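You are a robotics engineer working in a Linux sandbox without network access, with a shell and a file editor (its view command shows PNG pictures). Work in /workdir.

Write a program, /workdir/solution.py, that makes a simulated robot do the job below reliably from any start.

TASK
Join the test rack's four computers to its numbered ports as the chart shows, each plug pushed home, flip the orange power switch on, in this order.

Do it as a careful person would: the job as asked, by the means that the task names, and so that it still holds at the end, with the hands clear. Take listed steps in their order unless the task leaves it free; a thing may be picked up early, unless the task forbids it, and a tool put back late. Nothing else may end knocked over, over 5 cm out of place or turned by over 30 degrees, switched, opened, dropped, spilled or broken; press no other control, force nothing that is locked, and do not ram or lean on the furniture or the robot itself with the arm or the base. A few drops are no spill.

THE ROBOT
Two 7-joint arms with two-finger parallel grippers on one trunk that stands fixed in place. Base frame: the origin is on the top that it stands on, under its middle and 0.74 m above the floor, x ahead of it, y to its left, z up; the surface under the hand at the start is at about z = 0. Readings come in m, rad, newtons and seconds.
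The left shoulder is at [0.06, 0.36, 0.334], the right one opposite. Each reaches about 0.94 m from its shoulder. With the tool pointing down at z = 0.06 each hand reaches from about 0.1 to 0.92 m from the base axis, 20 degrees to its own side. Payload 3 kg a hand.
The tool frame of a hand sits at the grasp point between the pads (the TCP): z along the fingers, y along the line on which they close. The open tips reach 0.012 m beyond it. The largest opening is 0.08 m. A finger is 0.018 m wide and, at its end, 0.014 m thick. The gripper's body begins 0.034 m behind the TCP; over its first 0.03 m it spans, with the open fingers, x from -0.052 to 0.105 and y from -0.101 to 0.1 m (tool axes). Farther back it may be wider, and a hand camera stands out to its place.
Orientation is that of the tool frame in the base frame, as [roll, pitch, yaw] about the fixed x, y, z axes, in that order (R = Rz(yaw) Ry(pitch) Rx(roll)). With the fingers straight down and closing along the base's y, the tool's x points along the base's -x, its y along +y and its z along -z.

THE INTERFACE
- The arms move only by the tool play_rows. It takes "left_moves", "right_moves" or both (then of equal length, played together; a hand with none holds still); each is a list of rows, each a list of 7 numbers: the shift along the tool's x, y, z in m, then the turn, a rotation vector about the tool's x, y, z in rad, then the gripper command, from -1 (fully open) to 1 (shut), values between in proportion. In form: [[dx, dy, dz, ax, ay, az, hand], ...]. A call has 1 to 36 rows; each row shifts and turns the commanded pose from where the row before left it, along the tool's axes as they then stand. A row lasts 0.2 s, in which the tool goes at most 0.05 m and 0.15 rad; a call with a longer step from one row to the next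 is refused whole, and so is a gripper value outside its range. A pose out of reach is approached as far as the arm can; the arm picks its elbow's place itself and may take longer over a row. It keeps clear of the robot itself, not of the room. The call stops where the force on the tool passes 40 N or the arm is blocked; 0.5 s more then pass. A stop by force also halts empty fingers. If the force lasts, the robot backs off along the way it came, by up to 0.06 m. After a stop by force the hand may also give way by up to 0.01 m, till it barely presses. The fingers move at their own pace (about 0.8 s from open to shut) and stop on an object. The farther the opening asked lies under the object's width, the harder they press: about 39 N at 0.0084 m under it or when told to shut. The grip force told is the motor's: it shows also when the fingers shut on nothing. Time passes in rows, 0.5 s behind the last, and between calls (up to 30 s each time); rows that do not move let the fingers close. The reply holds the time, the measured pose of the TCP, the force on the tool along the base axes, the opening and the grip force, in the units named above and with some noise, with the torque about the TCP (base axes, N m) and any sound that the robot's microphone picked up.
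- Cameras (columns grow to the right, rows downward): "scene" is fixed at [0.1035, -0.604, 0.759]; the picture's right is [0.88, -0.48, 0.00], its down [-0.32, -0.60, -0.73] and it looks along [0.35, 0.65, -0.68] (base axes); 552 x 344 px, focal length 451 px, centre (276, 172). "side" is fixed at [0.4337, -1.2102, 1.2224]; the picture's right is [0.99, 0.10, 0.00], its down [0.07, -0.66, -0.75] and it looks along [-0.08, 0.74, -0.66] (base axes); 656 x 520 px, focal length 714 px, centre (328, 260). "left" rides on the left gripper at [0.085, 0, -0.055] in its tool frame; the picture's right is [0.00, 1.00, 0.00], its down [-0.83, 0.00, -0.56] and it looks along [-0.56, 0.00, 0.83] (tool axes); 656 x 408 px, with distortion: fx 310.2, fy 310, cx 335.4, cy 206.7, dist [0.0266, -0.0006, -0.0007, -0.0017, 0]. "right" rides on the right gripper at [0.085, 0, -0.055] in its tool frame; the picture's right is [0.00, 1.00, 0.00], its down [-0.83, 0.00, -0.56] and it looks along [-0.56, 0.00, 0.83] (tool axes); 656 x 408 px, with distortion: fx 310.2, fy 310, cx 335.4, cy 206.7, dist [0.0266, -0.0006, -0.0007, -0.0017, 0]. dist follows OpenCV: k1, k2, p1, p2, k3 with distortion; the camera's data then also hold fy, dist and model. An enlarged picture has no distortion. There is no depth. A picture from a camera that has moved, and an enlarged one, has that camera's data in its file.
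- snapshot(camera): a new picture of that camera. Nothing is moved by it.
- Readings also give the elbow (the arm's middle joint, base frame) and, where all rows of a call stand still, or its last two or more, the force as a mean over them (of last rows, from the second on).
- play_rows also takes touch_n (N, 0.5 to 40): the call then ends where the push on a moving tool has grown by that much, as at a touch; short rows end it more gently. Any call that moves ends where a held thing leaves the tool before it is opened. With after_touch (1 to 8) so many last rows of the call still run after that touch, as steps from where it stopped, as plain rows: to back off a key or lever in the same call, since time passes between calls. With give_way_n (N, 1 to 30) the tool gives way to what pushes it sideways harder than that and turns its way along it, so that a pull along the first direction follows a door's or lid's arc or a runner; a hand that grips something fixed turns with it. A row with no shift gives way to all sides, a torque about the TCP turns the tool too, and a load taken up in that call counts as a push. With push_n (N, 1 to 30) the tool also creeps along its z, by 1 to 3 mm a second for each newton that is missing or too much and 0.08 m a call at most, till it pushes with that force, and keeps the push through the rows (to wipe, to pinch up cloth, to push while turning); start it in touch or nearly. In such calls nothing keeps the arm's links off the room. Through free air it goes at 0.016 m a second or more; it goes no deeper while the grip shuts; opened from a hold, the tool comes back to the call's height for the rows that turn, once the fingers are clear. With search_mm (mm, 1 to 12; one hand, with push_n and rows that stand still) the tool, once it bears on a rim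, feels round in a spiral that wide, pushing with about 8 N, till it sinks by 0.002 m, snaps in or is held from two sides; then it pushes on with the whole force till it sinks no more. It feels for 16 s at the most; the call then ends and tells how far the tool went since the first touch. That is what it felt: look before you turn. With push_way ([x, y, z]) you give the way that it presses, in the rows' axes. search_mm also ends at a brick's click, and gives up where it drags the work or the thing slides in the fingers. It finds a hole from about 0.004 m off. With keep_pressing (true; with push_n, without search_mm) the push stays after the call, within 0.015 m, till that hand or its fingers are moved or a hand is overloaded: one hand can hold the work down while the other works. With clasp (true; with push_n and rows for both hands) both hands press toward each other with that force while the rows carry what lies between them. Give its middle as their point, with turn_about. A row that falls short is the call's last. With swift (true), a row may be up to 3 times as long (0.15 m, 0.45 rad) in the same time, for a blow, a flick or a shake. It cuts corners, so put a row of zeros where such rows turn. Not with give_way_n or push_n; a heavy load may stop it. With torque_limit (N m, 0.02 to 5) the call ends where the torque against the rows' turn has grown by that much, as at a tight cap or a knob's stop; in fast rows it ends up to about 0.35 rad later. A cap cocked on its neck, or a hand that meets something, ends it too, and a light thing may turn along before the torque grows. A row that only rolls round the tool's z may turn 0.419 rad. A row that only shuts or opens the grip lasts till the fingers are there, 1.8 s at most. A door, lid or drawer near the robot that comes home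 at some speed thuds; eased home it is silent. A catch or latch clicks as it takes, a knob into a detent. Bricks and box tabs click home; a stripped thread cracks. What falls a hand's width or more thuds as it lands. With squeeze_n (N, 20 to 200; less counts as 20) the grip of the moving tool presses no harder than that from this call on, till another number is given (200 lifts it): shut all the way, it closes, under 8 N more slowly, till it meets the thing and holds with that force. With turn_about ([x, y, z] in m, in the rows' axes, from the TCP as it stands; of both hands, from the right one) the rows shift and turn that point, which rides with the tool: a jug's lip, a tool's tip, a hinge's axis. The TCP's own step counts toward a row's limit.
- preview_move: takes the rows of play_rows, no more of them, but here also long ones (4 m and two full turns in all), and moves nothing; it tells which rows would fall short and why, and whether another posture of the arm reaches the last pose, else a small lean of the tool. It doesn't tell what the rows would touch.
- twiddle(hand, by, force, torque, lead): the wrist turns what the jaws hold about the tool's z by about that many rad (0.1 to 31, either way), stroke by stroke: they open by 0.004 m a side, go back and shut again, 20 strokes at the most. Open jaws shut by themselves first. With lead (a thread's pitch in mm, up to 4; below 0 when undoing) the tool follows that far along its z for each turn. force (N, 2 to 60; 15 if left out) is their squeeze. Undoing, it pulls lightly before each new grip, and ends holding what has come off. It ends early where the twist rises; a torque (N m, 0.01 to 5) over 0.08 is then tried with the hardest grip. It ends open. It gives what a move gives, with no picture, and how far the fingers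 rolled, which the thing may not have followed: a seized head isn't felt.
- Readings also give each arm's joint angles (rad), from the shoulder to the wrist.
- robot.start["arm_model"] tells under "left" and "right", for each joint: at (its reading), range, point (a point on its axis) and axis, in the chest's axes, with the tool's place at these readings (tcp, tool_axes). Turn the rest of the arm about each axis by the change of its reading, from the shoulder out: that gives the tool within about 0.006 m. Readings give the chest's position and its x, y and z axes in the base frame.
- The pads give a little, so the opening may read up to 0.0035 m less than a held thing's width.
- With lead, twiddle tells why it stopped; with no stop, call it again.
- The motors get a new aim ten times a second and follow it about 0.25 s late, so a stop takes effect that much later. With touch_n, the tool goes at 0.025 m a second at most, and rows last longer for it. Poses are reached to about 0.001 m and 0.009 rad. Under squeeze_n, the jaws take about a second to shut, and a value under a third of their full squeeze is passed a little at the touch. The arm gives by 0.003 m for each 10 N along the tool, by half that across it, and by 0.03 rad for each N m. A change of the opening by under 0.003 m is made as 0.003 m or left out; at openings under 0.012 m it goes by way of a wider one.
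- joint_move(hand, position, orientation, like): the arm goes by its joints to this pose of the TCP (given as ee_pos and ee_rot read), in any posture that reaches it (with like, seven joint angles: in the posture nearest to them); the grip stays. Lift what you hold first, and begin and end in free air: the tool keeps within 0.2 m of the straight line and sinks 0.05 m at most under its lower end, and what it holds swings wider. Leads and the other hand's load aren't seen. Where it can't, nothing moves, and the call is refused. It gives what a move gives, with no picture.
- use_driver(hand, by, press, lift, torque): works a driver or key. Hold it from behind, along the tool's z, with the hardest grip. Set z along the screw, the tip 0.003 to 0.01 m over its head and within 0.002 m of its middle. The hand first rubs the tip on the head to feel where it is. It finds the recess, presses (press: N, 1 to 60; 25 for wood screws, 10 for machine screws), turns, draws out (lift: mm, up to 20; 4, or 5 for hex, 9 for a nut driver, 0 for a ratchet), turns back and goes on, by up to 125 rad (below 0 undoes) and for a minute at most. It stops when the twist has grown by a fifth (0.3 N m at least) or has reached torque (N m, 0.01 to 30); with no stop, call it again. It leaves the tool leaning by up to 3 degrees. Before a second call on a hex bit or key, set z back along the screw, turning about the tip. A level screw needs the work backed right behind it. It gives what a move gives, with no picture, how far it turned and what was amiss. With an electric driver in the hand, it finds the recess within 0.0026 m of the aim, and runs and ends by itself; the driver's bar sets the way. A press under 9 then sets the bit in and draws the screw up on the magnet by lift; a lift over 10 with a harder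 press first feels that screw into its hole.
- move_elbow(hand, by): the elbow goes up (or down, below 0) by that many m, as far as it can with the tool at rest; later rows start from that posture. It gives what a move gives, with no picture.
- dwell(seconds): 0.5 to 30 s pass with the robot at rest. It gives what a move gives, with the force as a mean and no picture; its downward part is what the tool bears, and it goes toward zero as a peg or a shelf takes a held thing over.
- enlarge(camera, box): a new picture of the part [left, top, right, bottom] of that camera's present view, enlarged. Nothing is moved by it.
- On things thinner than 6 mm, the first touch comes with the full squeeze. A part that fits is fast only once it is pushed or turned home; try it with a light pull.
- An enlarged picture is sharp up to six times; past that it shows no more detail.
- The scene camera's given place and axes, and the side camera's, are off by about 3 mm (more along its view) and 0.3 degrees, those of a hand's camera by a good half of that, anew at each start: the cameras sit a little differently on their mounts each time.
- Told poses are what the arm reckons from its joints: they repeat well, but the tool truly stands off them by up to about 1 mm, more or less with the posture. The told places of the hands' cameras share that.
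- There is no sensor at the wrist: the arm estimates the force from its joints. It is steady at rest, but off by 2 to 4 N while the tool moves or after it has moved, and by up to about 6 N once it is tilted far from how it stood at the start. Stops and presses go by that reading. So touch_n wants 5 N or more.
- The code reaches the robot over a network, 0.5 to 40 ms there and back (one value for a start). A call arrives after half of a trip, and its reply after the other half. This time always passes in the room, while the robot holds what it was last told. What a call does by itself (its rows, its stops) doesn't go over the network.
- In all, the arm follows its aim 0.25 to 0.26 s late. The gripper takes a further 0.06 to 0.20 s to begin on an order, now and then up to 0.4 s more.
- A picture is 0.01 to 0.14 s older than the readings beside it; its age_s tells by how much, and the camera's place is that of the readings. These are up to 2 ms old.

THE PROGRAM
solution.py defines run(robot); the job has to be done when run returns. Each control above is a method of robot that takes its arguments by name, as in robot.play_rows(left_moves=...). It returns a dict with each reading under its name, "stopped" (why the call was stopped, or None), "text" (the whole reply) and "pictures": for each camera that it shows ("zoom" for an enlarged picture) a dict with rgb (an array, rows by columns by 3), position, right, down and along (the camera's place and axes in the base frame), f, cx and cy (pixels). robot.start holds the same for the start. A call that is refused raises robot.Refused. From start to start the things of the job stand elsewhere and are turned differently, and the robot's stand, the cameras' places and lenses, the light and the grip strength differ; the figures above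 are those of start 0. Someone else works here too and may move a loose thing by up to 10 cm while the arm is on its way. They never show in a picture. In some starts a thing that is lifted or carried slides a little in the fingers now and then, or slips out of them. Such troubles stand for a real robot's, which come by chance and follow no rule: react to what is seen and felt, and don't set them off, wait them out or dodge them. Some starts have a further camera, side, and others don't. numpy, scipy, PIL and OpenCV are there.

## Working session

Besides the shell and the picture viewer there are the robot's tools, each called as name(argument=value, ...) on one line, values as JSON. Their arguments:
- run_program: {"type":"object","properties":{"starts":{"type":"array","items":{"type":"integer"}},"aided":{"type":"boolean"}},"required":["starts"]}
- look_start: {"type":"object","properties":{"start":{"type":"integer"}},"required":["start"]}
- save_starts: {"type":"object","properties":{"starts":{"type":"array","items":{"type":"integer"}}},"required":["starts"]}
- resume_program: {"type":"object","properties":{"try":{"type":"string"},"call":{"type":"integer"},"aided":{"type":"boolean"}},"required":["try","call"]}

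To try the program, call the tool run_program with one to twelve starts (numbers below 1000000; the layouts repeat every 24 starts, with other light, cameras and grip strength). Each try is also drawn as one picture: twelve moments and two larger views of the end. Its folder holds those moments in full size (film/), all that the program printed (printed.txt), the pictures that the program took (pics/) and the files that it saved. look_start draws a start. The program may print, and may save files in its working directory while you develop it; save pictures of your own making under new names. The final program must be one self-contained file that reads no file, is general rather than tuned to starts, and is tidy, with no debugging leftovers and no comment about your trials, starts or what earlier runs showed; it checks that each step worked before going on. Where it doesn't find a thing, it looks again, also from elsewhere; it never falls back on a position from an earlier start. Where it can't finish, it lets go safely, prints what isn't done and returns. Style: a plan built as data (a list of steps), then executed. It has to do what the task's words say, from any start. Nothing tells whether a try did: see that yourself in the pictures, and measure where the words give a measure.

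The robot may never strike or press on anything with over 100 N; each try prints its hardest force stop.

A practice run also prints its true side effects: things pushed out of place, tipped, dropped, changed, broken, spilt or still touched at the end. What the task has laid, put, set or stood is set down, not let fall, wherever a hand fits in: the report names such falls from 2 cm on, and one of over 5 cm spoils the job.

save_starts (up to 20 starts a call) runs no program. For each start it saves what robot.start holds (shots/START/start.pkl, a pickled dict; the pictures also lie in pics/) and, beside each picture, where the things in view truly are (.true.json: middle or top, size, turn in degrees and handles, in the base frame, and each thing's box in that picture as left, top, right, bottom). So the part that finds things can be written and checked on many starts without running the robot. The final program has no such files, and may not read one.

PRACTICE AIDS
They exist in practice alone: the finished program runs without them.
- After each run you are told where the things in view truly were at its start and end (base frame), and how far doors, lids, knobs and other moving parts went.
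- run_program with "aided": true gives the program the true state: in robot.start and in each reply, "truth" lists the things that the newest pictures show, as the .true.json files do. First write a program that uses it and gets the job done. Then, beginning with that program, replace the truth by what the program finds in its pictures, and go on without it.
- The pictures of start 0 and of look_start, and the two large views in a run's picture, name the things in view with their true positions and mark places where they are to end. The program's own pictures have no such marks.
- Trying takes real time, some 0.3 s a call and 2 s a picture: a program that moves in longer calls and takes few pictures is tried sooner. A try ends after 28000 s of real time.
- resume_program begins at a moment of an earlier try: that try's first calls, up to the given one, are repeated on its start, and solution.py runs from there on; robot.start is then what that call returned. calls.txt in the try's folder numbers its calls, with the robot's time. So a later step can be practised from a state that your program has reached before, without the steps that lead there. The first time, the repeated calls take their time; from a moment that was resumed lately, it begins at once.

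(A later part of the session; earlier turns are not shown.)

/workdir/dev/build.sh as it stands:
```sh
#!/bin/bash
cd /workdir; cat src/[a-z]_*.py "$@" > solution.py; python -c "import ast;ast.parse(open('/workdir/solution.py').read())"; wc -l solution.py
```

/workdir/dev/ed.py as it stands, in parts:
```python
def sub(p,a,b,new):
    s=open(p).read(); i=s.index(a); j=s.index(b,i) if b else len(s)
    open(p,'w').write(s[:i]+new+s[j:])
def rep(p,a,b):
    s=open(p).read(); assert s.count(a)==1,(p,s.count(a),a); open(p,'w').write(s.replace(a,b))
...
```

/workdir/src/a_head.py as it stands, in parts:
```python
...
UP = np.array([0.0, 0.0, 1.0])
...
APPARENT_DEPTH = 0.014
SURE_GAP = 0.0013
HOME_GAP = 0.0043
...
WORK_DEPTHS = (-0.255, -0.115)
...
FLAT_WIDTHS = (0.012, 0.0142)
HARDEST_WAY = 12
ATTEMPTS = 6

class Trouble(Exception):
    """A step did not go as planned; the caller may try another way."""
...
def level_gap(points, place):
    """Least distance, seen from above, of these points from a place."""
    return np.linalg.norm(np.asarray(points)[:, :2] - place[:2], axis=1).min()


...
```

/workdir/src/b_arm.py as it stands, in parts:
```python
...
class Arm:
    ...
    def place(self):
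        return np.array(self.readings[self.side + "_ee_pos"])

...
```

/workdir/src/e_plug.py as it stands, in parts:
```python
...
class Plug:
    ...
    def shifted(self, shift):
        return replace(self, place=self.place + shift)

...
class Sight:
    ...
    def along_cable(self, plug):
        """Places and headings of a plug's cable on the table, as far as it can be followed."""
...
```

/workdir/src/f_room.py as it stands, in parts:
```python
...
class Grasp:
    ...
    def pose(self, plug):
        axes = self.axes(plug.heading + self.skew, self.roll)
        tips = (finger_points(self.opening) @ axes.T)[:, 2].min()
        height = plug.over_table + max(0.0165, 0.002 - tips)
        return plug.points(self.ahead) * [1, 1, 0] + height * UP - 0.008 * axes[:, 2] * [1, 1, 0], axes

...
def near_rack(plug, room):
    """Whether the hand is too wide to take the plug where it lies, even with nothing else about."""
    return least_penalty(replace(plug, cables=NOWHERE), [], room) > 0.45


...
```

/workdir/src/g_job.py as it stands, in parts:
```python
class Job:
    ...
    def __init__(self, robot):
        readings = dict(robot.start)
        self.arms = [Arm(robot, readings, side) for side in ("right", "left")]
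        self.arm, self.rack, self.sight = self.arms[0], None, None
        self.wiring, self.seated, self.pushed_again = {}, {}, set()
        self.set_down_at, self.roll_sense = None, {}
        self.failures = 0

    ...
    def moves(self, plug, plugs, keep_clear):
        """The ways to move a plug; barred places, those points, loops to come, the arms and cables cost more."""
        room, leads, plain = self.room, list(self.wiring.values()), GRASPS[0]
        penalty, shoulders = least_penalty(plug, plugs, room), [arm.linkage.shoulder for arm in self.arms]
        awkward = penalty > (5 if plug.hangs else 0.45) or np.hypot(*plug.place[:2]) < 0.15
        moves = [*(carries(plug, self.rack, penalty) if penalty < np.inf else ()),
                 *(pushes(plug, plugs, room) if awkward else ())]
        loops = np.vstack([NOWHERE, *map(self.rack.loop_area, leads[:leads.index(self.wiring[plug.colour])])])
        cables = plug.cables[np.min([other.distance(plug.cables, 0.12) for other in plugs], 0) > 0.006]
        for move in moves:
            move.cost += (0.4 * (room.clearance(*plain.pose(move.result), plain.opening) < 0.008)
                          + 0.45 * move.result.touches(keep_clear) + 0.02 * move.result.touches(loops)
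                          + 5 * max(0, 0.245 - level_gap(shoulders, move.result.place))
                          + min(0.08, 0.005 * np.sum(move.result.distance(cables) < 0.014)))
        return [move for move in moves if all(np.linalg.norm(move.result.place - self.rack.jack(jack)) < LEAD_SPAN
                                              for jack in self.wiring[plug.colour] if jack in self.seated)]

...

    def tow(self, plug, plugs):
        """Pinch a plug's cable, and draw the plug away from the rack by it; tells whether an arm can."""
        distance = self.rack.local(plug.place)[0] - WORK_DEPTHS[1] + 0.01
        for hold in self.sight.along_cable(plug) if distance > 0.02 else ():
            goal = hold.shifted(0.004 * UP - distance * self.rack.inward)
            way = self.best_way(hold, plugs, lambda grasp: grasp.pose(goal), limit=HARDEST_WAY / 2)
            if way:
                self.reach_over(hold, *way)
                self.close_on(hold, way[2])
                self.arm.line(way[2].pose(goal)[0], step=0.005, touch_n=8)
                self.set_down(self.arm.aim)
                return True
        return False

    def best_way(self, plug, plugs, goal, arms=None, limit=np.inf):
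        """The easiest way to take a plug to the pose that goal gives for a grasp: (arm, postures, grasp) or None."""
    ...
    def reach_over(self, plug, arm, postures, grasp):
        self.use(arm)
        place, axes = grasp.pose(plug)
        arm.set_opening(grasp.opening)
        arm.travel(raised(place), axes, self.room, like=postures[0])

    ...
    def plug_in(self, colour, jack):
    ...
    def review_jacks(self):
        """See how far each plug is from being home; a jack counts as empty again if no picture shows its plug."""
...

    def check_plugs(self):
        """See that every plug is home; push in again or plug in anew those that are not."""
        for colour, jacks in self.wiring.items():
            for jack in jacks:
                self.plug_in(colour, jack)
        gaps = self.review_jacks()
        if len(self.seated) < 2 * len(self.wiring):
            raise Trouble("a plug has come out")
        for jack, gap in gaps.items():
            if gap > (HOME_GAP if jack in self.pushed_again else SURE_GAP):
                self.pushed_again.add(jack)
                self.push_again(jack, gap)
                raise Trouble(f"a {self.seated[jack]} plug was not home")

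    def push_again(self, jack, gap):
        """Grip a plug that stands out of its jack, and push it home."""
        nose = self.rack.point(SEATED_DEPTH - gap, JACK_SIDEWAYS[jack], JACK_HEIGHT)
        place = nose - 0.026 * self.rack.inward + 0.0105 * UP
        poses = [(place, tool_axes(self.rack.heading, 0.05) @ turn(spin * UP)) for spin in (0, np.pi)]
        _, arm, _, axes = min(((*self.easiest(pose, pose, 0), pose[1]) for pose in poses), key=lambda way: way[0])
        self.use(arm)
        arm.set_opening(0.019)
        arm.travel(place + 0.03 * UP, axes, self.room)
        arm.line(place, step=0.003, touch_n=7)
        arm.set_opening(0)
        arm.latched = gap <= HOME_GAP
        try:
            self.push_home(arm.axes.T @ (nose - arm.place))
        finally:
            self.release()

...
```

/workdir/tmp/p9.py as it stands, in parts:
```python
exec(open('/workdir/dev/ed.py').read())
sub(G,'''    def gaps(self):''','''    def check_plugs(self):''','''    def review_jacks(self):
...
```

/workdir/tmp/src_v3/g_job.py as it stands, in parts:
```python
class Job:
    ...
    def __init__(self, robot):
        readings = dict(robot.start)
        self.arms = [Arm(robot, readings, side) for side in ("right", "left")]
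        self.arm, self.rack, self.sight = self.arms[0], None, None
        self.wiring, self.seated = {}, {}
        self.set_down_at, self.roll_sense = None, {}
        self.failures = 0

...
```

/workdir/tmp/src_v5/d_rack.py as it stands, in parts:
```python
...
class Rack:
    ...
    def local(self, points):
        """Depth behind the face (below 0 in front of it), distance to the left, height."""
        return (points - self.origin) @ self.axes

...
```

```bash
cd /workdir && cp -r src tmp/src_v6 && cat > tmp/p10.py <<'EOF'
exec(open('/workdir/dev/ed.py').read())
sub(G,'    def check_plugs(self):','    def push_again(','''    def check_plugs(self):
        """See that every plug is home; push in again or plug in anew those that are not."""
        for allowed in (HOME_GAP if self.failures else SURE_GAP, HOME_GAP, HOME_GAP):
            for colour, jacks in self.wiring.items():
                for jack in jacks:
                    self.plug_in(colour, jack)
            doubtful = {jack: gap for jack, gap in self.review_jacks().items() if gap > allowed}
            if not doubtful and len(self.seated) == 2 * len(self.wiring):
                return
            for jack, gap in doubtful.items():
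                self.push_again(jack, gap)
        raise Trouble("not all plugs show as home")

''')
rep(G,"self.wiring, self.seated, self.pushed_again = {}, {}, set()","self.wiring, self.seated = {}, {}")
rep(H,"SURE_GAP = 0.0013","SURE_GAP = 0.0018")
sub(G,'    def tow(self, plug, plugs):','            if way:\n                self.reach_over(hold','''    def tow(self, plug, plugs):
        """Pinch a plug's cable clear of other leads, and draw the plug from the rack by it; tells whether it did."""
        distance = self.rack.local(plug.place)[0] - WORK_DEPTHS[1] + 0.01
        holds = self.sight.along_cable(plug) if distance > 0.02 else ()
        for hold in sorted(holds, key=lambda hold: -min(0.025, level_gap(hold.cables, hold.place))):
            goal = hold.shifted(0.004 * UP - distance * self.rack.inward)
            way = self.best_way(hold, plugs, lambda grasp: None if grasp.roll else grasp.pose(goal),
                                limit=HARDEST_WAY / 2)
''')
rep(G,'''        awkward = penalty > (5 if plug.hangs else 0.45) or np.hypot(*plug.place[:2]) < 0.15
''','''        awkward = penalty > (HARD_GRASP if plug.hangs else EASY_GRASP) or np.hypot(*plug.place[:2]) < 0.15
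''')
rep(F,"[], room) > 0.45","[], room) > EASY_GRASP")
rep(H,"HARDEST_WAY = 12\n","EASY_GRASP = 0.45\nHARD_GRASP = 5\nHARDEST_WAY = 12\n")
EOF
python tmp/p10.py && grep -n "pushed_again" src/*; sed -n 283,293p src/g_job.py; cat src/c_view.py src/d_rack.py
```

```text
    # Plugging in

    def hand_at(self, jack, grasp, depth, height):
        return self.rack.point(depth, JACK_SIDEWAYS[jack], height), grasp.axes(self.rack.heading)

    def end_for(self, colour, jack, plugs):
        """The loose plug that can go to a jack without crossing its lead's other end."""
        own = [plug for plug in plugs if plug.colour == colour]
        if not own:
            raise Trouble(f"no loose {colour} plug is to be seen")
class View:
    """A picture and the camera that took it."""

    def __init__(self, picture, place, axes):
        self.rgb, self.place, self.axes = picture["rgb"], place, axes
        self.focal = np.array([picture["f"], picture.get("fy", picture["f"])])
        self.centre = np.array([picture["cx"], picture["cy"]]) - 0.5
        self.distortion = np.array(picture.get("dist", np.zeros(5)), float)

    def pixels(self, points):
        local = (np.asarray(points) - self.place) @ self.axes.T
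        depth = np.maximum(local[..., 2], 1e-4)
        x, y = np.clip(local[..., 0] / depth, -3, 3), np.clip(local[..., 1] / depth, -3, 3)
        k1, k2, p1, p2, k3 = self.distortion
        square = x * x + y * y
        radial = 1 + square * (k1 + square * (k2 + square * k3))
        bent = np.stack([x * radial + 2 * p1 * x * y + p2 * (square + 2 * x * x),
                         y * radial + 2 * p2 * x * y + p1 * (square + 2 * y * y)], -1)
        return bent * self.focal + self.centre

    def ray(self, pixel):
        flat = ((np.asarray(pixel, float) - self.centre) / self.focal).reshape(1, 1, 2)
        return np.r_[cv2.undistortPoints(flat, np.eye(3), self.distortion).ravel(), 1] @ self.axes

    def on_plane(self, direction, point, normal):
        return self.place + direction * ((point - self.place) @ normal) / (direction @ normal)

    def shows(self, points, border=0):
        pixels = self.pixels(points)
        size = np.array(self.rgb.shape[1::-1]) - 1
        return np.all((pixels >= border) & (pixels <= size - border), axis=-1)

    def sample(self, image, points):
        return sample(image, self.pixels(points))

    def flatten(self, image, middle, across, down, size, scale):
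        """The image as it lies on a plane of the room: size in pixels, scale in m a pixel."""
        columns, rows = [(np.arange(n) - (n - 1) / 2) * scale for n in size]
        return self.sample(image, middle + columns[None, :, None] * across + rows[:, None, None] * down)


def sample(image, pixels):
    where = np.atleast_2d(pixels[..., 0]).astype(np.float32), np.atleast_2d(pixels[..., 1]).astype(np.float32)
    return cv2.remap(image, *where, cv2.INTER_LINEAR).reshape(pixels.shape[:-1] + image.shape[2:])


def log_brightness(rgb, blur=0.7):
    return cv2.GaussianBlur(np.log(rgb.astype(np.float32).mean(2) + 8), (0, 0), blur)


def best_match(scores):
    """Highest score of a map and its (column, row), between pixels; None on the map's rim."""
    _, best, _, (column, row) = cv2.minMaxLoc(scores)
    if not (0 < column < scores.shape[1] - 1 and 0 < row < scores.shape[0] - 1):
        return best, None
    return best, np.array([column + peak_offset(*scores[row, column - 1:column + 2]),
                           row + peak_offset(*scores[row - 1:row + 2, column])])


# Edges of a dark finger pad: tool x, distance out from its gripping face, tool z; in mm.
PAD_EDGES = np.array([[[8.8, -1.1, 9.7], [8.8, 9.0, 9.8]], [[8.8, 9.0, 9.8], [8.8, 9.3, -5.5]],
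                      [[8.8, 8.0, -5.7], [-8.8, 8.3, -5.4]], [[-8.8, 8.3, -5.4], [-8.8, 0, -5.2]],
                      [[-8.8, 0, -5.2], [-8.8, 0, 1.3]]]) * 1e-3


class Camera:
    """A hand's camera. Its told place on the hand is corrected by what it sees of known things."""

    def __init__(self, picture, place, axes, opening):
        self.picture, self.change, self.pads = picture, np.zeros(6), None
        self.told_place = axes.T @ (picture["position"] - place)
        self.told_axes = np.array([picture[key] for key in ("right", "down", "along")]) @ axes
        self.opening = opening
        for _ in range(3):
            self.pads = self.spot_pads()
            self.adjust()

    def view(self, place, axes, picture=None):
        """The view from a pose of the tool."""
        return View(picture or self.picture, place + axes @ (self.told_place + self.change[:3]),
                    turn(self.change[3:]) @ self.told_axes @ axes.T)

    def pad_outlines(self, onward=0.0):
        """Pixels along the edges of both pads."""
        share = onward + np.linspace(0.12, 0.88, 12)[:, None]
        outline = (PAD_EDGES[:, :1] + share * np.diff(PAD_EDGES, axis=1) + [0, self.opening / 2, 0]).reshape(-1, 3)
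        return self.view(np.zeros(3), np.eye(3)).pixels([outline, outline * [1, -1, 1]])

    def spot_pads(self):
        """Pixels of the middles of both pads' outlines in the first picture, or None."""
        bright, seen = log_brightness(self.picture["rgb"]), []
        shifts = np.stack(np.meshgrid(*[np.arange(-36.0, 37)] * 2), -1)
        for side, pixels, onward in zip((1, -1), self.pad_outlines(), self.pad_outlines(0.01)):
            outward = side * (onward - pixels)[:, ::-1] * [1, -1] / np.linalg.norm(onward - pixels, axis=1)[:, None]
            contrast = sum(np.tanh(2 * (sample(bright, shifts + pixel + out) - sample(bright, shifts + pixel - out)))
                           for pixel, out in zip(pixels, outward)) / len(pixels)
            score, where = best_match(contrast.astype(np.float32))
            if where is None or score < 0.25:
                return None
            seen.append(pixels.mean(0) + where + shifts[0, 0])
        return np.array(seen)

    def adjust(self, misses=lambda unknowns: [], guess=()):
        """Fit the camera's place, with further unknowns, to the pads and to further misses in pixels."""
        def all_misses(values):
            self.change = values[:6]
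            pads = [] if self.pads is None else self.pad_outlines().mean(1) - self.pads
            return np.r_[self.change / np.repeat([0.003, 0.006], 3), np.ravel(pads), np.ravel(misses(values[6:]))]

        values = least_squares(all_misses, np.r_[self.change, guess], loss="soft_l1", x_scale=1e-3).x
        self.change = values[:6]
        return values[6:]
def colour_maps(rgb):
    """For each lead's colour, how surely each pixel has it (0 to 1)."""
    image = cv2.GaussianBlur(rgb.astype(np.float32), (0, 0), 0.6)
    some = image[::4, ::4].reshape(-1, 3) + 1
    grey = some[(some.min(1) > 0.7 * some.max(1)) & (some.max(1) > 30)]
    if len(grey):
        image /= np.median(grey / grey.mean(1, keepdims=True), axis=0)
    hue, saturation, value = cv2.split(cv2.cvtColor(image, cv2.COLOR_RGB2HSV))
    maps = {}
    for name, own in LEAD_HUES.items():
        vivid = saturation * value / (value + 12) * np.clip((22 - abs((hue - own + 180) % 360 - 180)) / 6, 0, 1)
        full = np.maximum(cv2.dilate(vivid, np.ones((7, 7), np.uint8)), 0.45)
        maps[name] = np.clip((vivid / full - 0.33) / 0.45, 0, 1)
    return maps


def paleness(rgb):
    return np.sqrt(rgb.min(2).astype(np.float32))


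def frame_pattern(sideways, scale):
    """How jack frames at these places look on the rack's face, at so many m a pixel."""
    size = np.array([2 * max(abs(sideways)) + 0.025, 0.019]) // scale
    across, down = [(np.arange(4 * n) - (4 * n - 1) / 2) * scale / 4 for n in size]
    across, down = abs(across[:, None] + sideways).min(1), abs(down)[:, None]
    frames = [(across < half[0]) & (down < half[1]) for half in (FRAME_OUTER, FRAME_INNER)]
    pattern = (frames[0] & ~frames[1]).astype(np.float32)
    return cv2.GaussianBlur(cv2.resize(pattern, size.astype(int), interpolation=cv2.INTER_AREA), (0, 0), 0.8)


class Rack:
    """The rack's place: the middle of its face at table height, and its heading."""

    def __init__(self, origin, heading):
        self.origin, self.heading = origin, heading
        self.axes = turn([0, 0, heading])
        self.inward, self.left = self.axes.T[:2]

    def point(self, depth, sideways, height):
        return self.origin + np.stack(np.broadcast_arrays(depth, sideways, height), -1) @ self.axes.T

    def local(self, points):
        """Depth behind the face (below 0 in front of it), distance to the left, height."""
        return (points - self.origin) @ self.axes

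    def jack(self, number):
        return self.point(0, JACK_SIDEWAYS[number], JACK_HEIGHT)

    def match(self, view, image, middle, pattern, scale, reach):
        """Score and place of the pattern on the face, within reach (across, up) of a point."""
        margin = (np.array(reach) / scale).astype(int)
        face = view.flatten(image, middle, -self.left, -UP, pattern.shape[::-1] + 2 * margin, scale)
        score, where = best_match(cv2.matchTemplate(face, pattern, cv2.TM_CCOEFF_NORMED))
        if where is None:
            return 0.0, middle
        across, down = (where - margin) * scale
        return score, middle - across * self.left - down * UP

    def spot_jacks(self, view):
        """The pixel of each jack that shows near its expected place."""
        pale, pattern = paleness(view.rgb), frame_pattern(np.zeros(1), 2.5e-4)
        matches = {number: self.match(view, pale, self.jack(number), pattern, 2.5e-4, (0.008, 0.008))
                   for number in range(len(JACK_SIDEWAYS)) if view.shows(self.jack(number), 20)}
        return {number: view.pixels(place) for number, (score, place) in matches.items() if score > 0.55}

    def loop_area(self, jacks):
        """Points of the table over which a lead hangs once it joins these two jacks."""
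        middle, half = JACK_SIDEWAYS[list(jacks)].mean(), np.ptp(JACK_SIDEWAYS[list(jacks)]) / 2 + 0.02
        angle, share = np.reshape(np.meshgrid(np.linspace(0, np.pi, 41), np.linspace(0, 1, 9)), (2, -1))
        return self.point(-LOOP_REACH * np.sin(angle), middle + share * half * np.cos(angle), 0)


def find_rack(view):
    """Search the picture for the row of ten jacks."""
    pale, pattern, found = paleness(view.rgb), frame_pattern(JACK_SIDEWAYS, 0.0015), []
    for heading, distance in product(np.linspace(-0.15, 0.15, 11), np.arange(0.1, 0.36, 0.004)):
        rack = Rack(view.place * [1, 1, 0] + distance * level(heading), heading)
        score, middle = rack.match(view, pale, rack.point(0, 0, JACK_HEIGHT), pattern, 0.0015, (0.2, 0.004))
        found.append((score, Rack(middle * [1, 1, 0], heading)))
    score, rack = max(found, key=lambda item: item[0])
    return rack if score > 0.4 and len(rack.spot_jacks(view)) >= 6 else None


def fit_rack(rack, camera, shots):
    """Fit the rack's place and the camera's to the jacks seen from several poses of the tool."""
    def placed(unknowns):
        return Rack(np.r_[unknowns[:2], 0], unknowns[2])

    def misses(unknowns):
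        return [camera.view(*pose).pixels(placed(unknowns).jack(number)) - pixel
                for pose, seen in shots for number, pixel in seen.items()]

    return placed(camera.adjust(misses, [*rack.origin[:2], rack.heading]))


def glyph(patch):
    """The pale sign nearest the middle of a dark patch, cropped and scaled for comparison."""
    rows, columns = patch.shape
    core = patch[rows // 4:-rows // 4, columns // 4:-columns // 4]
    dark, light = np.percentile(core, [10, 95])
    _, labels, boxes, middles = cv2.connectedComponentsWithStats((patch > (dark + light) / 2).astype(np.uint8))
    signs = [n for n, (left, top, width, height, _) in enumerate(boxes)
             if n and height > rows / 5 and min(left, top, columns - left - width, rows - top - height) > 0]
    if not signs:
        raise Trouble("a label cannot be read")
    sign = min(signs, key=lambda n: np.hypot(*(middles[n] - [columns / 2, rows / 2])))
    left, top, width, height, _ = boxes[sign]
    shape = (labels[top:top + height, left:left + width] == sign).astype(np.float32)
    shape = cv2.GaussianBlur(cv2.resize(shape, (24, 32), interpolation=cv2.INTER_AREA), (0, 0), 1.2).ravel()
    shape -= shape.mean()
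    return shape / (np.linalg.norm(shape) + 1e-6)


def rack_label(view, rack, number):
    middle = rack.point(0, JACK_SIDEWAYS[number], LABEL_HEIGHT)
    return glyph(view.flatten(paleness(view.rgb), middle, -rack.left, -UP, (104, 104), 2.5e-4))


def chart_lines(view, rack):
    """Pixels of the left and right end of each coloured line on the chart, the top one first."""
    lines = {}
    for name, colour in colour_maps(view.rgb).items():
        count, labels, boxes, _ = cv2.connectedComponentsWithStats((colour > 0.5).astype(np.uint8))
        for part in sorted(range(1, count), key=lambda n: -boxes[n, 4])[:4]:
            pixels = np.argwhere(labels == part)[:, ::-1].astype(float)
            middle = pixels.mean(0)
            along, across = np.linalg.eigh(np.cov(pixels.T, bias=True))[1].T[::-1]
            spread = (pixels - middle) @ along
            ends = [middle + end * along for end in (spread.min(), spread.max())]
            if np.ptp(spread) > max(60, 40 * np.std((pixels - middle) @ across)):
                lines[name] = sorted(ends, key=lambda end: -view.ray(end) @ rack.left)
                break
    if len(lines) < len(LEAD_HUES):
        raise Trouble("the chart's lines are not all in view")
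    return dict(sorted(lines.items(), key=lambda line: -view.ray(np.mean(line[1], 0))[2]))


def read_chart(view, rack, labels):
    """For each lead's colour, the jacks (computer, port) whose labels stand at its line's ends."""
    lines = chart_lines(view, rack)
    corners = np.array([[end, row] for row in range(len(lines)) for end in (0, 1)], float)
    ends = np.reshape(list(lines.values()), (-1, 2))
    mapping = cv2.findHomography(corners, ends)[0]
    if mapping is None or abs(cv2.perspectiveTransform(corners[None], mapping)[0] - ends).max() > 6:
        raise Trouble("a part of the chart is hidden")
    tile = np.stack(np.meshgrid(np.linspace(-0.12, 0.12, 96), np.linspace(-0.45, 0.45, 96)), -1)
    pale = paleness(view.rgb)
    columns = [np.array([glyph(sample(pale, cv2.perspectiveTransform(tile + [across, row], mapping)))
                         for row in range(len(lines))]) @ np.transpose(labels) for across in (-0.115, 1.115)]
    columns.sort(key=lambda likeness: -likeness[:, COMPUTER_JACKS].max(1).sum())
    chosen = []
    for likeness, jacks in zip(columns, (COMPUTER_JACKS, PORT_JACKS)):
        rows, best = linear_sum_assignment(likeness[:, jacks], maximize=True)
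        if likeness[:, jacks][rows, best].min() < 0.75:
            raise Trouble("the chart's signs are not clear")
        chosen.append([jacks[n] for n in best])
    return dict(zip(lines, zip(*chosen)))
```

```bash
cd /workdir && dev/build.sh dev/log.py
```

```text
1815 solution.py
```

run_program(starts=[216,217,218,219,220,221,222,223,224,225,226,227], aided=true)

```text
start 216: the program ran to its end; ended at 757 s after 492 calls; force stops 0; side effects: none; picture: runs/050_start216/film.png
truly, at the start (base frame, m): red patch lead middle [0.223, 0.263, 0.003]; red plug middle [0.197, 0.14, 0.006], turned 176.0 degrees; red plug middle [0.24, 0.135, 0.006], turned 179.0 degrees; yellow patch lead middle [0.282, 0.273, 0.004]; yellow plug middle [0.336, 0.154, 0.006], turned -146.0 degrees; yellow plug middle [0.37, 0.183, 0.006], turned -151.0 degrees; green patch lead middle [0.185, -0.142, 0.003]; green plug middle [0.184, -0.014, 0.006], turned -9.0 degrees; green plug middle [0.227, -0.021, 0.006], turned -9.0 degrees; blue patch lead middle [0.27, -0.153, 0.003]; blue plug middle [0.297, -0.027, 0.006], turned -22.0 degrees; blue plug middle [0.338, -0.044, 0.006], turned -22.0 degrees; orange power switch middle [0.436, -0.021, 0.089], slid to 0.0 (shut 0.0, open 0.016); patch chart middle [0.644, -0.033, 0.187], turned -91.0 degrees; air station hood middle [0.325, -0.32, 0.032], turned -90.0 degrees; air station base middle [0.325, -0.32, 0.024], turned -90.0 degrees
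truly, at the end (base frame, m): red patch lead middle [0.299, 0.15, 0.033]; red plug middle [0.404, 0.017, 0.048], turned -90.0 degrees; red plug middle [0.404, 0.281, 0.048], turned -89.0 degrees; yellow patch lead middle [0.304, 0.205, 0.028]; yellow plug middle [0.404, 0.145, 0.048], turned -90.0 degrees; yellow plug middle [0.404, 0.211, 0.048], turned -90.0 degrees; green patch lead middle [0.293, -0.035, 0.029]; green plug middle [0.404, 0.081, 0.048], turned -90.0 degrees; green plug middle [0.404, -0.151, 0.048], turned -90.0 degrees; blue patch lead middle [0.281, -0.051, 0.024]; blue plug middle [0.404, -0.015, 0.048], turned -89.0 degrees; blue plug middle [0.404, -0.081, 0.048], turned -90.0 degrees; orange power switch middle [0.452, -0.021, 0.089], slid to 0.016 (shut 0.0, open 0.016)
truly, parts that move: orange power switch slides from 0 (shut) to 16 (open) mm: 0 at the start, 0 to 16 on the way, 16 at the end
END 8 seated, t=757

start 217: the program ran to its end; ended at 531 s after 338 calls; force stops 0; side effects: none; picture: runs/050_start217/film.png
truly, at the start (base frame, m): red patch lead middle [0.212, 0.261, 0.003]; red plug middle [0.23, 0.134, 0.006], turned -162.0 degrees; red plug middle [0.272, 0.148, 0.006], turned -162.0 degrees; yellow patch lead middle [0.369, 0.263, 0.003]; yellow plug middle [0.316, 0.148, 0.006], turned 161.0 degrees; yellow plug middle [0.358, 0.134, 0.006], turned 161.0 degrees; green patch lead middle [0.237, -0.203, 0.003]; green plug middle [0.196, -0.084, 0.006], turned 11.0 degrees; green plug middle [0.239, -0.073, 0.006], turned 10.0 degrees; blue patch lead middle [0.332, -0.18, 0.003]; blue plug middle [0.33, -0.057, 0.006], turned -24.0 degrees; blue plug middle [0.371, -0.074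, 0.006], turned -24.0 degrees; orange power switch middle [0.436, -0.021, 0.089], slid to 0.0 (shut 0.0, open 0.016); patch chart middle [0.641, 0.123, 0.187], turned -90.0 degrees; air station hood middle [0.325, -0.32, 0.032], turned -90.0 degrees
truly, at the end (base frame, m): red patch lead middle [0.3, 0.149, 0.026]; red plug middle [0.404, 0.017, 0.048], turned -90.0 degrees; red plug middle [0.404, 0.281, 0.048], turned -90.0 degrees; yellow patch lead middle [0.281, 0.169, 0.025]; yellow plug middle [0.404, 0.145, 0.048], turned -90.0 degrees; yellow plug middle [0.404, 0.211, 0.048], turned -90.0 degrees; green patch lead middle [0.294, -0.035, 0.026]; green plug middle [0.404, 0.081, 0.048], turned -90.0 degrees; green plug middle [0.404, -0.151, 0.048], turned -90.0 degrees; blue patch lead middle [0.295, -0.079, 0.024]; blue plug middle [0.404, -0.015, 0.048], turned -90.0 degrees; blue plug middle [0.404, -0.081, 0.048], turned -90.0 degrees; orange power switch middle [0.452, -0.021, 0.089], slid to 0.016 (shut 0.0, open 0.016)
truly, parts that move: orange power switch slides from 0 (shut) to 16 (open) mm: 0 at the start, 0 to 16 on the way, 16 at the end
plug the green lead into its port: the green plug did not go home
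plug the green lead into its port: the arm finds no way to that pose
END 8 seated, t=531

start 218: the program ran to its end; ended at 460 s after 294 calls; force stops 0; side effects: none; picture: runs/050_start218/film.png
truly, at the start (base frame, m): red patch lead middle [0.279, 0.269, 0.003]; red plug middle [0.199, 0.169, 0.006], turned 151.0 degrees; red plug middle [0.237, 0.148, 0.006], turned 151.0 degrees; yellow patch lead middle [0.367, 0.256, 0.003]; yellow plug middle [0.307, 0.147, 0.006], turned 154.0 degrees; yellow plug middle [0.346, 0.128, 0.006], turned 154.0 degrees; green patch lead middle [0.214, -0.166, 0.003]; green plug middle [0.19, -0.04, 0.006], turned 1.0 degrees; green plug middle [0.234, -0.04, 0.006], turned 1.0 degrees; blue patch lead middle [0.361, -0.064, 0.003]; blue plug middle [0.337, 0.062, 0.006], turned 1.0 degrees; blue plug middle [0.381, 0.063, 0.006], turned 1.0 degrees; orange power switch middle [0.436, -0.021, 0.089], slid to 0.0 (shut 0.0, open 0.016); patch chart middle [0.619, 0.062, 0.187], turned -90.0 degrees
truly, at the end (base frame, m): red patch lead middle [0.299, 0.149, 0.031]; red plug middle [0.404, 0.017, 0.049], turned -90.0 degrees; red plug middle [0.405, 0.281, 0.048], turned -90.0 degrees; yellow patch lead middle [0.283, 0.168, 0.023]; yellow plug middle [0.404, 0.145, 0.048], turned -90.0 degrees; yellow plug middle [0.404, 0.211, 0.048], turned -90.0 degrees; green patch lead middle [0.293, -0.035, 0.029]; green plug middle [0.404, 0.081, 0.048], turned -90.0 degrees; green plug middle [0.404, -0.151, 0.048], turned -90.0 degrees; blue patch lead middle [0.281, -0.051, 0.025]; blue plug middle [0.404, -0.015, 0.048], turned -90.0 degrees; blue plug middle [0.404, -0.081, 0.048],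 turned -90.0 degrees; orange power switch middle [0.452, -0.021, 0.089], slid to 0.016 (shut 0.0, open 0.016)
truly, parts that move: orange power switch slides from 0 (shut) to 16 (open) mm: 0 at the start, 0 to 16 on the way, 16 at the end
END 8 seated, t=460

start 219: the program ran to its end; ended at 467 s after 285 calls; force stops 0; side effects: none; picture: runs/050_start219/film.png
truly, at the start (base frame, m): red patch lead middle [0.233, 0.209, 0.003]; red plug middle [0.168, 0.098, 0.006], turned 159.0 degrees; red plug middle [0.21, 0.083, 0.006], turned 159.0 degrees; yellow patch lead middle [0.384, 0.301, 0.003]; yellow plug middle [0.317, 0.194, 0.006], turned 154.0 degrees; yellow plug middle [0.356, 0.175, 0.006], turned 154.0 degrees; green patch lead middle [0.295, -0.202, 0.008]; green plug middle [0.279, -0.087, 0.006], turned -2.0 degrees; green plug middle [0.322, -0.089, 0.006], turned -3.0 degrees; blue patch lead middle [0.281, -0.075, 0.003]; blue plug middle [0.282, 0.054, 0.006], turned -10.0 degrees; blue plug middle [0.325, 0.046, 0.006], turned -10.0 degrees; orange power switch middle [0.436, -0.021, 0.089], slid to 0.0 (shut 0.0, open 0.016); patch chart middle [0.618, -0.032, 0.187], turned -91.0 degrees
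truly, at the end (base frame, m): red patch lead middle [0.299, 0.149, 0.03]; red plug middle [0.404, 0.017, 0.048], turned -90.0 degrees; red plug middle [0.404, 0.281, 0.048], turned -90.0 degrees; yellow patch lead middle [0.281, 0.179, 0.023]; yellow plug middle [0.404, 0.145, 0.048], turned -90.0 degrees; yellow plug middle [0.405, 0.211, 0.048], turned -90.0 degrees; green patch lead middle [0.298, -0.04, 0.024]; green plug middle [0.404, 0.081, 0.048], turned -90.0 degrees; green plug middle [0.404, -0.151, 0.048], turned -90.0 degrees; blue patch lead middle [0.286, -0.073, 0.023]; blue plug middle [0.404, -0.015, 0.048], turned -89.0 degrees; blue plug middle [0.404, -0.081, 0.048], turned -90.0 degrees; orange power switch middle [0.452, -0.021, 0.089], slid to 0.016 (shut 0.0, open 0.016)
truly, parts that move: orange power switch slides from 0 (shut) to 16 (open) mm: 0 at the start, 0 to 16 on the way, 16 at the end
END 8 seated, t=467

start 220: the program ran to its end; ended at 1088 s after 705 calls; force stops 2, the hardest at 48 N; side effects: none; picture: runs/050_start220/film.png
truly, at the start (base frame, m): red patch lead middle [0.283, 0.244, 0.003]; red plug middle [0.217, 0.134, 0.006], turned 159.0 degrees; red plug middle [0.258, 0.118, 0.006], turned 159.0 degrees; yellow patch lead middle [0.371, 0.264, 0.003]; yellow plug middle [0.335, 0.141, 0.006], turned 174.0 degrees; yellow plug middle [0.379, 0.136, 0.006], turned 174.0 degrees; green patch lead middle [0.352, -0.208, 0.008]; green plug middle [0.34, -0.097, 0.006], turned -5.0 degrees; green plug middle [0.384, -0.101, 0.006], turned -5.0 degrees; blue patch lead middle [0.301, -0.118, 0.003]; blue plug middle [0.287, 0.009, 0.006], turned -3.0 degrees; blue plug middle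 [0.331, 0.007, 0.006], turned -3.0 degrees; orange power switch middle [0.436, -0.021, 0.089], slid to 0.0 (shut 0.0, open 0.016); patch chart middle [0.616, 0.089, 0.187], turned -89.0 degrees; air station hood middle [0.325, -0.32, 0.032], turned -90.0 degrees
truly, at the end (base frame, m): red patch lead middle [0.308, 0.12, 0.037]; red plug middle [0.404, 0.017, 0.048], turned -90.0 degrees; red plug middle [0.404, 0.281, 0.049], turned -90.0 degrees; yellow patch lead middle [0.281, 0.174, 0.025]; yellow plug middle [0.405, 0.145, 0.048], turned -90.0 degrees; yellow plug middle [0.404, 0.211, 0.048], turned -90.0 degrees; green patch lead middle [0.301, -0.041, 0.019]; green plug middle [0.404, 0.08, 0.048], turned -88.0 degrees; green plug middle [0.404, -0.151, 0.048], turned -91.0 degrees; blue patch lead middle [0.302, 0.003, 0.029]; blue plug middle [0.405, -0.015, 0.048], turned -90.0 degrees; blue plug middle [0.401, -0.08, 0.047], turned -94.0 degrees; orange power switch middle [0.452, -0.021, 0.089], slid to 0.016 (shut 0.0, open 0.016)
truly, parts that move: orange power switch slides from 0 (shut) to 16 (open) mm: 0 at the start, 0 to 16 on the way, 16 at the end
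plug the blue lead into its computer: the blue plug sits badly in the fingers
plug the red lead into its port: the arm was stopped on its way
plug the blue lead into its port: the blue plug does not lie as it was seen
plug the blue lead into its port: the arm was stopped on its way
plug the red lead into its port: the hand cannot take a red plug
END 8 seated, t=1088

start 221: the program ran to its end; ended at 417 s after 274 calls; force stops 0; side effects: none; picture: runs/050_start221/film.png
truly, at the start (base frame, m): red patch lead middle [0.274, 0.275, 0.003]; red plug middle [0.219, 0.16, 0.006], turned 164.0 degrees; red plug middle [0.261, 0.148, 0.006], turned 164.0 degrees; yellow patch lead middle [0.368, 0.335, 0.003]; yellow plug middle [0.308, 0.224, 0.006], turned 158.0 degrees; yellow plug middle [0.349, 0.208, 0.006], turned 158.0 degrees; green patch lead middle [0.216, -0.076, 0.003]; green plug middle [0.177, 0.046, 0.006], turned 8.0 degrees; green plug middle [0.22, 0.052, 0.006], turned 8.0 degrees; blue patch lead middle [0.317, -0.001, 0.003]; blue plug middle [0.309, 0.127, 0.006], turned -6.0 degrees; blue plug middle [0.353, 0.123, 0.006], turned -6.0 degrees; orange power switch middle [0.436, 0.029, 0.089], slid to 0.0 (shut 0.0, open 0.016); patch chart middle [0.635, 0.086, 0.187], turned -94.0 degrees
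truly, at the end (base frame, m): red patch lead middle [0.3, 0.198, 0.027]; red plug middle [0.404, 0.067, 0.048], turned -90.0 degrees; red plug middle [0.404, 0.331, 0.048], turned -90.0 degrees; yellow patch lead middle [0.282, 0.219, 0.024]; yellow plug middle [0.405, 0.195, 0.048], turned -90.0 degrees; yellow plug middle [0.405, 0.261, 0.048], turned -90.0 degrees; green patch lead middle [0.293, 0.015, 0.029]; green plug middle [0.404, 0.131, 0.049], turned -90.0 degrees; green plug middle [0.404, -0.101, 0.048], turned -90.0 degrees; blue patch lead middle [0.281, -0.001, 0.024]; blue plug middle [0.404, 0.035, 0.048], turned -89.0 degrees; blue plug middle [0.404, -0.031, 0.048], turned -90.0 degrees; orange power switch middle [0.452, 0.029, 0.089], slid to 0.016 (shut 0.0, open 0.016)
truly, parts that move: orange power switch slides from 0 (shut) to 16 (open) mm: 0 at the start, 0 to 16 on the way, 16 at the end
plug the blue lead into its computer: the blue plug is not held well
END 8 seated, t=417

start 222: the program ran to its end; ended at 468 s after 299 calls; force stops 0; side effects: none; picture: runs/050_start222/film.png
truly, at the start (base frame, m): red patch lead middle [0.139, 0.141, 0.003]; red plug middle [0.175, 0.017, 0.006], turned -154.0 degrees; red plug middle [0.214, 0.037, 0.006], turned -154.0 degrees; yellow patch lead middle [0.383, 0.168, 0.003]; yellow plug middle [0.34, 0.05, 0.006], turned 162.0 degrees; yellow plug middle [0.382, 0.037, 0.006], turned 162.0 degrees; green patch lead middle [0.246, -0.238, 0.003]; green plug middle [0.197, -0.124, 0.006], turned 21.0 degrees; green plug middle [0.238, -0.108, 0.006], turned 21.0 degrees; blue patch lead middle [0.335, -0.184, 0.003]; blue plug middle [0.286, -0.065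, 0.006], turned 13.0 degrees; blue plug middle [0.329, -0.056, 0.006], turned 13.0 degrees; orange power switch middle [0.436, -0.071, 0.089], slid to 0.0 (shut 0.0, open 0.016); patch chart middle [0.607, -0.003, 0.187], turned -91.0 degrees
truly, at the end (base frame, m): red patch lead middle [0.298, 0.099, 0.032]; red plug middle [0.404, -0.033, 0.048], turned -90.0 degrees; red plug middle [0.404, 0.231, 0.048], turned -90.0 degrees; yellow patch lead middle [0.282, 0.115, 0.025]; yellow plug middle [0.404, 0.095, 0.049], turned -90.0 degrees; yellow plug middle [0.404, 0.161, 0.048], turned -90.0 degrees; green patch lead middle [0.294, -0.081, 0.029]; green plug middle [0.404, 0.031, 0.049], turned -90.0 degrees; green plug middle [0.404, -0.201, 0.048], turned -90.0 degrees; blue patch lead middle [0.281, -0.101, 0.024]; blue plug middle [0.404, -0.065, 0.048], turned -90.0 degrees; blue plug middle [0.405, -0.131, 0.048], turned -90.0 degrees; orange power switch middle [0.452, -0.071, 0.089], slid to 0.016 (shut 0.0, open 0.016)
truly, parts that move: orange power switch slides from 0 (shut) to 16 (open) mm: 0 at the start, 0 to 16 on the way, 16 at the end
END 8 seated, t=468

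start 223: the program ran to its end; ended at 534 s after 350 calls; force stops 0; side effects: none; picture: runs/050_start223/film.png
truly, at the start (base frame, m): red patch lead middle [0.292, 0.329, 0.003]; red plug middle [0.248, 0.209, 0.006], turned 170.0 degrees; red plug middle [0.291, 0.201, 0.006], turned 170.0 degrees; yellow patch lead middle [0.32, 0.221, 0.003]; yellow plug middle [0.27, 0.105, 0.006], turned 166.0 degrees; yellow plug middle [0.313, 0.094, 0.006], turned 166.0 degrees; green patch lead middle [0.265, -0.089, 0.003]; green plug middle [0.222, 0.031, 0.006], turned 10.0 degrees; green plug middle [0.265, 0.039, 0.006], turned 10.0 degrees; blue patch lead middle [0.319, -0.171, 0.004]; blue plug middle [0.292, -0.048, 0.006], turned 3.0 degrees; blue plug middle [0.336, -0.046, 0.006], turned 2.0 degrees; orange power switch middle [0.436, -0.021, 0.089], slid to 0.0 (shut 0.0, open 0.016); patch chart middle [0.639, 0.106, 0.187], turned -90.0 degrees; air station hood middle [0.325, -0.32, 0.032], turned -90.0 degrees; air station base middle [0.325, -0.32, 0.024], turned -90.0 degrees
truly, at the end (base frame, m): red patch lead middle [0.3, 0.149, 0.028]; red plug middle [0.404, 0.017, 0.048], turned -90.0 degrees; red plug middle [0.405, 0.281, 0.048], turned -90.0 degrees; yellow patch lead middle [0.283, 0.183, 0.024]; yellow plug middle [0.404, 0.145, 0.048], turned -90.0 degrees; yellow plug middle [0.405, 0.211, 0.048], turned -90.0 degrees; green patch lead middle [0.294, -0.033, 0.027]; green plug middle [0.404, 0.081, 0.048], turned -89.0 degrees; green plug middle [0.404, -0.151, 0.048], turned -90.0 degrees; blue patch lead middle [0.291, -0.037, 0.024]; blue plug middle [0.404, -0.015, 0.048], turned -90.0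 degrees; blue plug middle [0.404, -0.081, 0.048], turned -90.0 degrees; orange power switch middle [0.452, -0.021, 0.089], slid to 0.016 (shut 0.0, open 0.016)
truly, parts that move: orange power switch slides from 0 (shut) to 16 (open) mm: 0 at the start, 0 to 16 on the way, 16 at the end
END 8 seated, t=534

start 224: the program ran to its end; ended at 409 s after 274 calls; force stops 0; side effects: none; picture: runs/050_start224/film.png
truly, at the start (base frame, m): red patch lead middle [0.255, 0.36, 0.003]; red plug middle [0.241, 0.233, 0.006], turned -177.0 degrees; red plug middle [0.285, 0.235, 0.006], turned -177.0 degrees; yellow patch lead middle [0.367, 0.363, 0.003]; yellow plug middle [0.329, 0.24, 0.006], turned 173.0 degrees; yellow plug middle [0.373, 0.235, 0.006], turned 173.0 degrees; green patch lead middle [0.24, -0.043, 0.003]; green plug middle [0.176, 0.068, 0.006], turned 20.0 degrees; green plug middle [0.217, 0.083, 0.006], turned 20.0 degrees; blue patch lead middle [0.381, 0.039, 0.003]; blue plug middle [0.335, 0.153, 0.006], turned 23.0 degrees; blue plug middle [0.375, 0.17, 0.006], turned 23.0 degrees; orange power switch middle [0.436, 0.029, 0.089], slid to 0.0 (shut 0.0, open 0.016); patch chart middle [0.651, 0.055, 0.187], turned -89.0 degrees
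truly, at the end (base frame, m): red patch lead middle [0.298, 0.199, 0.032]; red plug middle [0.404, 0.067, 0.048], turned -90.0 degrees; red plug middle [0.404, 0.331, 0.048], turned -90.0 degrees; yellow patch lead middle [0.281, 0.228, 0.024]; yellow plug middle [0.404, 0.195, 0.048], turned -90.0 degrees; yellow plug middle [0.404, 0.261, 0.048], turned -90.0 degrees; green patch lead middle [0.293, 0.015, 0.029]; green plug middle [0.404, 0.131, 0.048], turned -90.0 degrees; green plug middle [0.404, -0.101, 0.048], turned -90.0 degrees; blue patch lead middle [0.283, 0.02, 0.024]; blue plug middle [0.404, 0.035, 0.048], turned -90.0 degrees; blue plug middle [0.404, -0.031, 0.048], turned -90.0 degrees; orange power switch middle [0.452, 0.029, 0.089], slid to 0.016 (shut 0.0, open 0.016)
truly, parts that move: orange power switch slides from 0 (shut) to 16 (open) mm: 0 at the start, 0 to 16 on the way, 16 at the end
END 8 seated, t=409

start 225: the program ran to its end; ended at 549 s after 327 calls; force stops 0; side effects: none; picture: runs/050_start225/film.png
truly, at the start (base frame, m): red patch lead middle [0.264, 0.171, 0.003]; red plug middle [0.203, 0.059, 0.006], turned 161.0 degrees; red plug middle [0.245, 0.045, 0.006], turned 161.0 degrees; yellow patch lead middle [0.367, 0.19, 0.003]; yellow plug middle [0.311, 0.078, 0.006], turned 159.0 degrees; yellow plug middle [0.352, 0.062, 0.006], turned 159.0 degrees; green patch lead middle [0.255, -0.188, 0.003]; green plug middle [0.205, -0.07, 0.006], turned 13.0 degrees; green plug middle [0.248, -0.06, 0.006], turned 13.0 degrees; blue patch lead middle [0.322, -0.235, 0.013]; blue plug middle [0.323, -0.151, 0.006], turned 28.0 degrees; blue plug middle [0.362, -0.13, 0.006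], turned 28.0 degrees; orange power switch middle [0.436, -0.071, 0.089], slid to 0.0 (shut 0.0, open 0.016); patch chart middle [0.619, 0.119, 0.187], turned -90.0 degrees
truly, at the end (base frame, m): red patch lead middle [0.3, 0.099, 0.026]; red plug middle [0.404, -0.033, 0.048], turned -90.0 degrees; red plug middle [0.404, 0.231, 0.048], turned -90.0 degrees; yellow patch lead middle [0.282, 0.117, 0.025]; yellow plug middle [0.405, 0.095, 0.048], turned -90.0 degrees; yellow plug middle [0.404, 0.161, 0.048], turned -90.0 degrees; green patch lead middle [0.295, -0.084, 0.024]; green plug middle [0.404, 0.031, 0.048], turned -90.0 degrees; green plug middle [0.404, -0.201, 0.048], turned -90.0 degrees; blue patch lead middle [0.311, -0.108, 0.036]; blue plug middle [0.404, -0.065, 0.049], turned -89.0 degrees; blue plug middle [0.405, -0.131, 0.048], turned -90.0 degrees; orange power switch middle [0.452, -0.071, 0.089], slid to 0.016 (shut 0.0, open 0.016)
truly, parts that move: orange power switch slides from 0 (shut) to 16 (open) mm: 0 at the start, 0 to 16 on the way, 16 at the end
END 8 seated, t=549

start 226: the program ran to its end; ended at 581 s after 350 calls; force stops 0; side effects: none; picture: runs/050_start226/film.png
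truly, at the start (base frame, m): red patch lead middle [0.289, 0.208, 0.003]; red plug middle [0.22, 0.1, 0.006], turned 158.0 degrees; red plug middle [0.261, 0.083, 0.006], turned 157.0 degrees; yellow patch lead middle [0.375, 0.224, 0.003]; yellow plug middle [0.333, 0.107, 0.006], turned 164.0 degrees; yellow plug middle [0.375, 0.094, 0.006], turned 164.0 degrees; green patch lead middle [0.159, -0.148, 0.003]; green plug middle [0.2, -0.027, 0.006], turned -29.0 degrees; green plug middle [0.239, -0.048, 0.006], turned -29.0 degrees; blue patch lead middle [0.329, -0.187, 0.003]; blue plug middle [0.309, -0.074, 0.006], turned -3.0 degrees; blue plug middle [0.353, -0.077, 0.006], turned -3.0 degrees; orange power switch middle [0.436, -0.021, 0.089], slid to 0.0 (shut 0.0, open 0.016); patch chart middle [0.625, 0.008, 0.187], turned -91.0 degrees; air station hood middle [0.325, -0.32, 0.032], turned -90.0 degrees; scrap tray middle [0.44, -0.412, 0.011], turned -90.0 degrees
truly, at the end (base frame, m): red patch lead middle [0.299, 0.15, 0.03]; red plug middle [0.404, 0.017, 0.048], turned -90.0 degrees; red plug middle [0.404, 0.281, 0.048], turned -90.0 degrees; yellow patch lead middle [0.283, 0.169, 0.024]; yellow plug middle [0.404, 0.145, 0.048], turned -90.0 degrees; yellow plug middle [0.404, 0.211, 0.048], turned -90.0 degrees; green patch lead middle [0.294, -0.035, 0.025]; green plug middle [0.404, 0.081, 0.049], turned -88.0 degrees; green plug middle [0.404, -0.151, 0.048], turned -90.0 degrees; blue patch lead middle [0.295, -0.054, 0.023]; blue plug middle [0.404, -0.015, 0.048], turned -90.0 degrees; blue plug middle [0.405, -0.081, 0.048], turned -90.0 degrees; orange power switch middle [0.452, -0.021, 0.089], slid to 0.016 (shut 0.0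, open 0.016)
truly, parts that move: orange power switch slides from 0 (shut) to 16 (open) mm: 0 at the start, 0 to 16 on the way, 16 at the end
END 8 seated, t=581

start 227: the program ran to its end; ended at 764 s after 443 calls; force stops 0; side effects: none; picture: runs/050_start227/film.png
truly, at the start (base frame, m): red patch lead middle [0.298, 0.287, 0.004]; red plug middle [0.219, 0.19, 0.006], turned 156.0 degrees; red plug middle [0.259, 0.162, 0.006], turned 156.0 degrees; yellow patch lead middle [0.327, 0.285, 0.004]; yellow plug middle [0.318, 0.158, 0.006], turned -173.0 degrees; yellow plug middle [0.361, 0.16, 0.006], turned -175.0 degrees; green patch lead middle [0.277, -0.029, 0.004]; green plug middle [0.194, 0.07, 0.006], turned 30.0 degrees; green plug middle [0.233, 0.09, 0.006], turned 29.0 degrees; blue patch lead middle [0.31, -0.084, 0.003]; blue plug middle [0.334, 0.05, 0.006], turned -19.0 degrees; blue plug middle [0.378, 0.017, 0.006], turned -15.0 degrees; orange power switch middle [0.436, -0.021, 0.089], slid to 0.0 (shut 0.0, open 0.016); patch chart middle [0.642, 0.023, 0.187], turned -92.0 degrees; scrap tray middle [0.44, -0.412, 0.011], turned -90.0 degrees
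truly, at the end (base frame, m): red patch lead middle [0.304, 0.15, 0.029]; red plug middle [0.404, 0.017, 0.048], turned -90.0 degrees; red plug middle [0.404, 0.281, 0.048], turned -89.0 degrees; yellow patch lead middle [0.304, 0.184, 0.025]; yellow plug middle [0.404, 0.145, 0.048], turned -91.0 degrees; yellow plug middle [0.404, 0.211, 0.048], turned -90.0 degrees; green patch lead middle [0.298, -0.034, 0.03]; green plug middle [0.404, 0.081, 0.048], turned -90.0 degrees; green plug middle [0.404, -0.15, 0.048], turned -91.0 degrees; blue patch lead middle [0.295, -0.08, 0.025]; blue plug middle [0.404, -0.015, 0.048], turned -89.0 degrees; blue plug middle [0.404, -0.081, 0.048], turned -89.0 degrees; orange power switch middle [0.452, -0.021, 0.089], slid to 0.016 (shut 0.0, open 0.016)
truly, parts that move: orange power switch slides from 0 (shut) to 16 (open) mm: 0 at the start, 0 to 16 on the way, 16 at the end
END 8 seated, t=764
```

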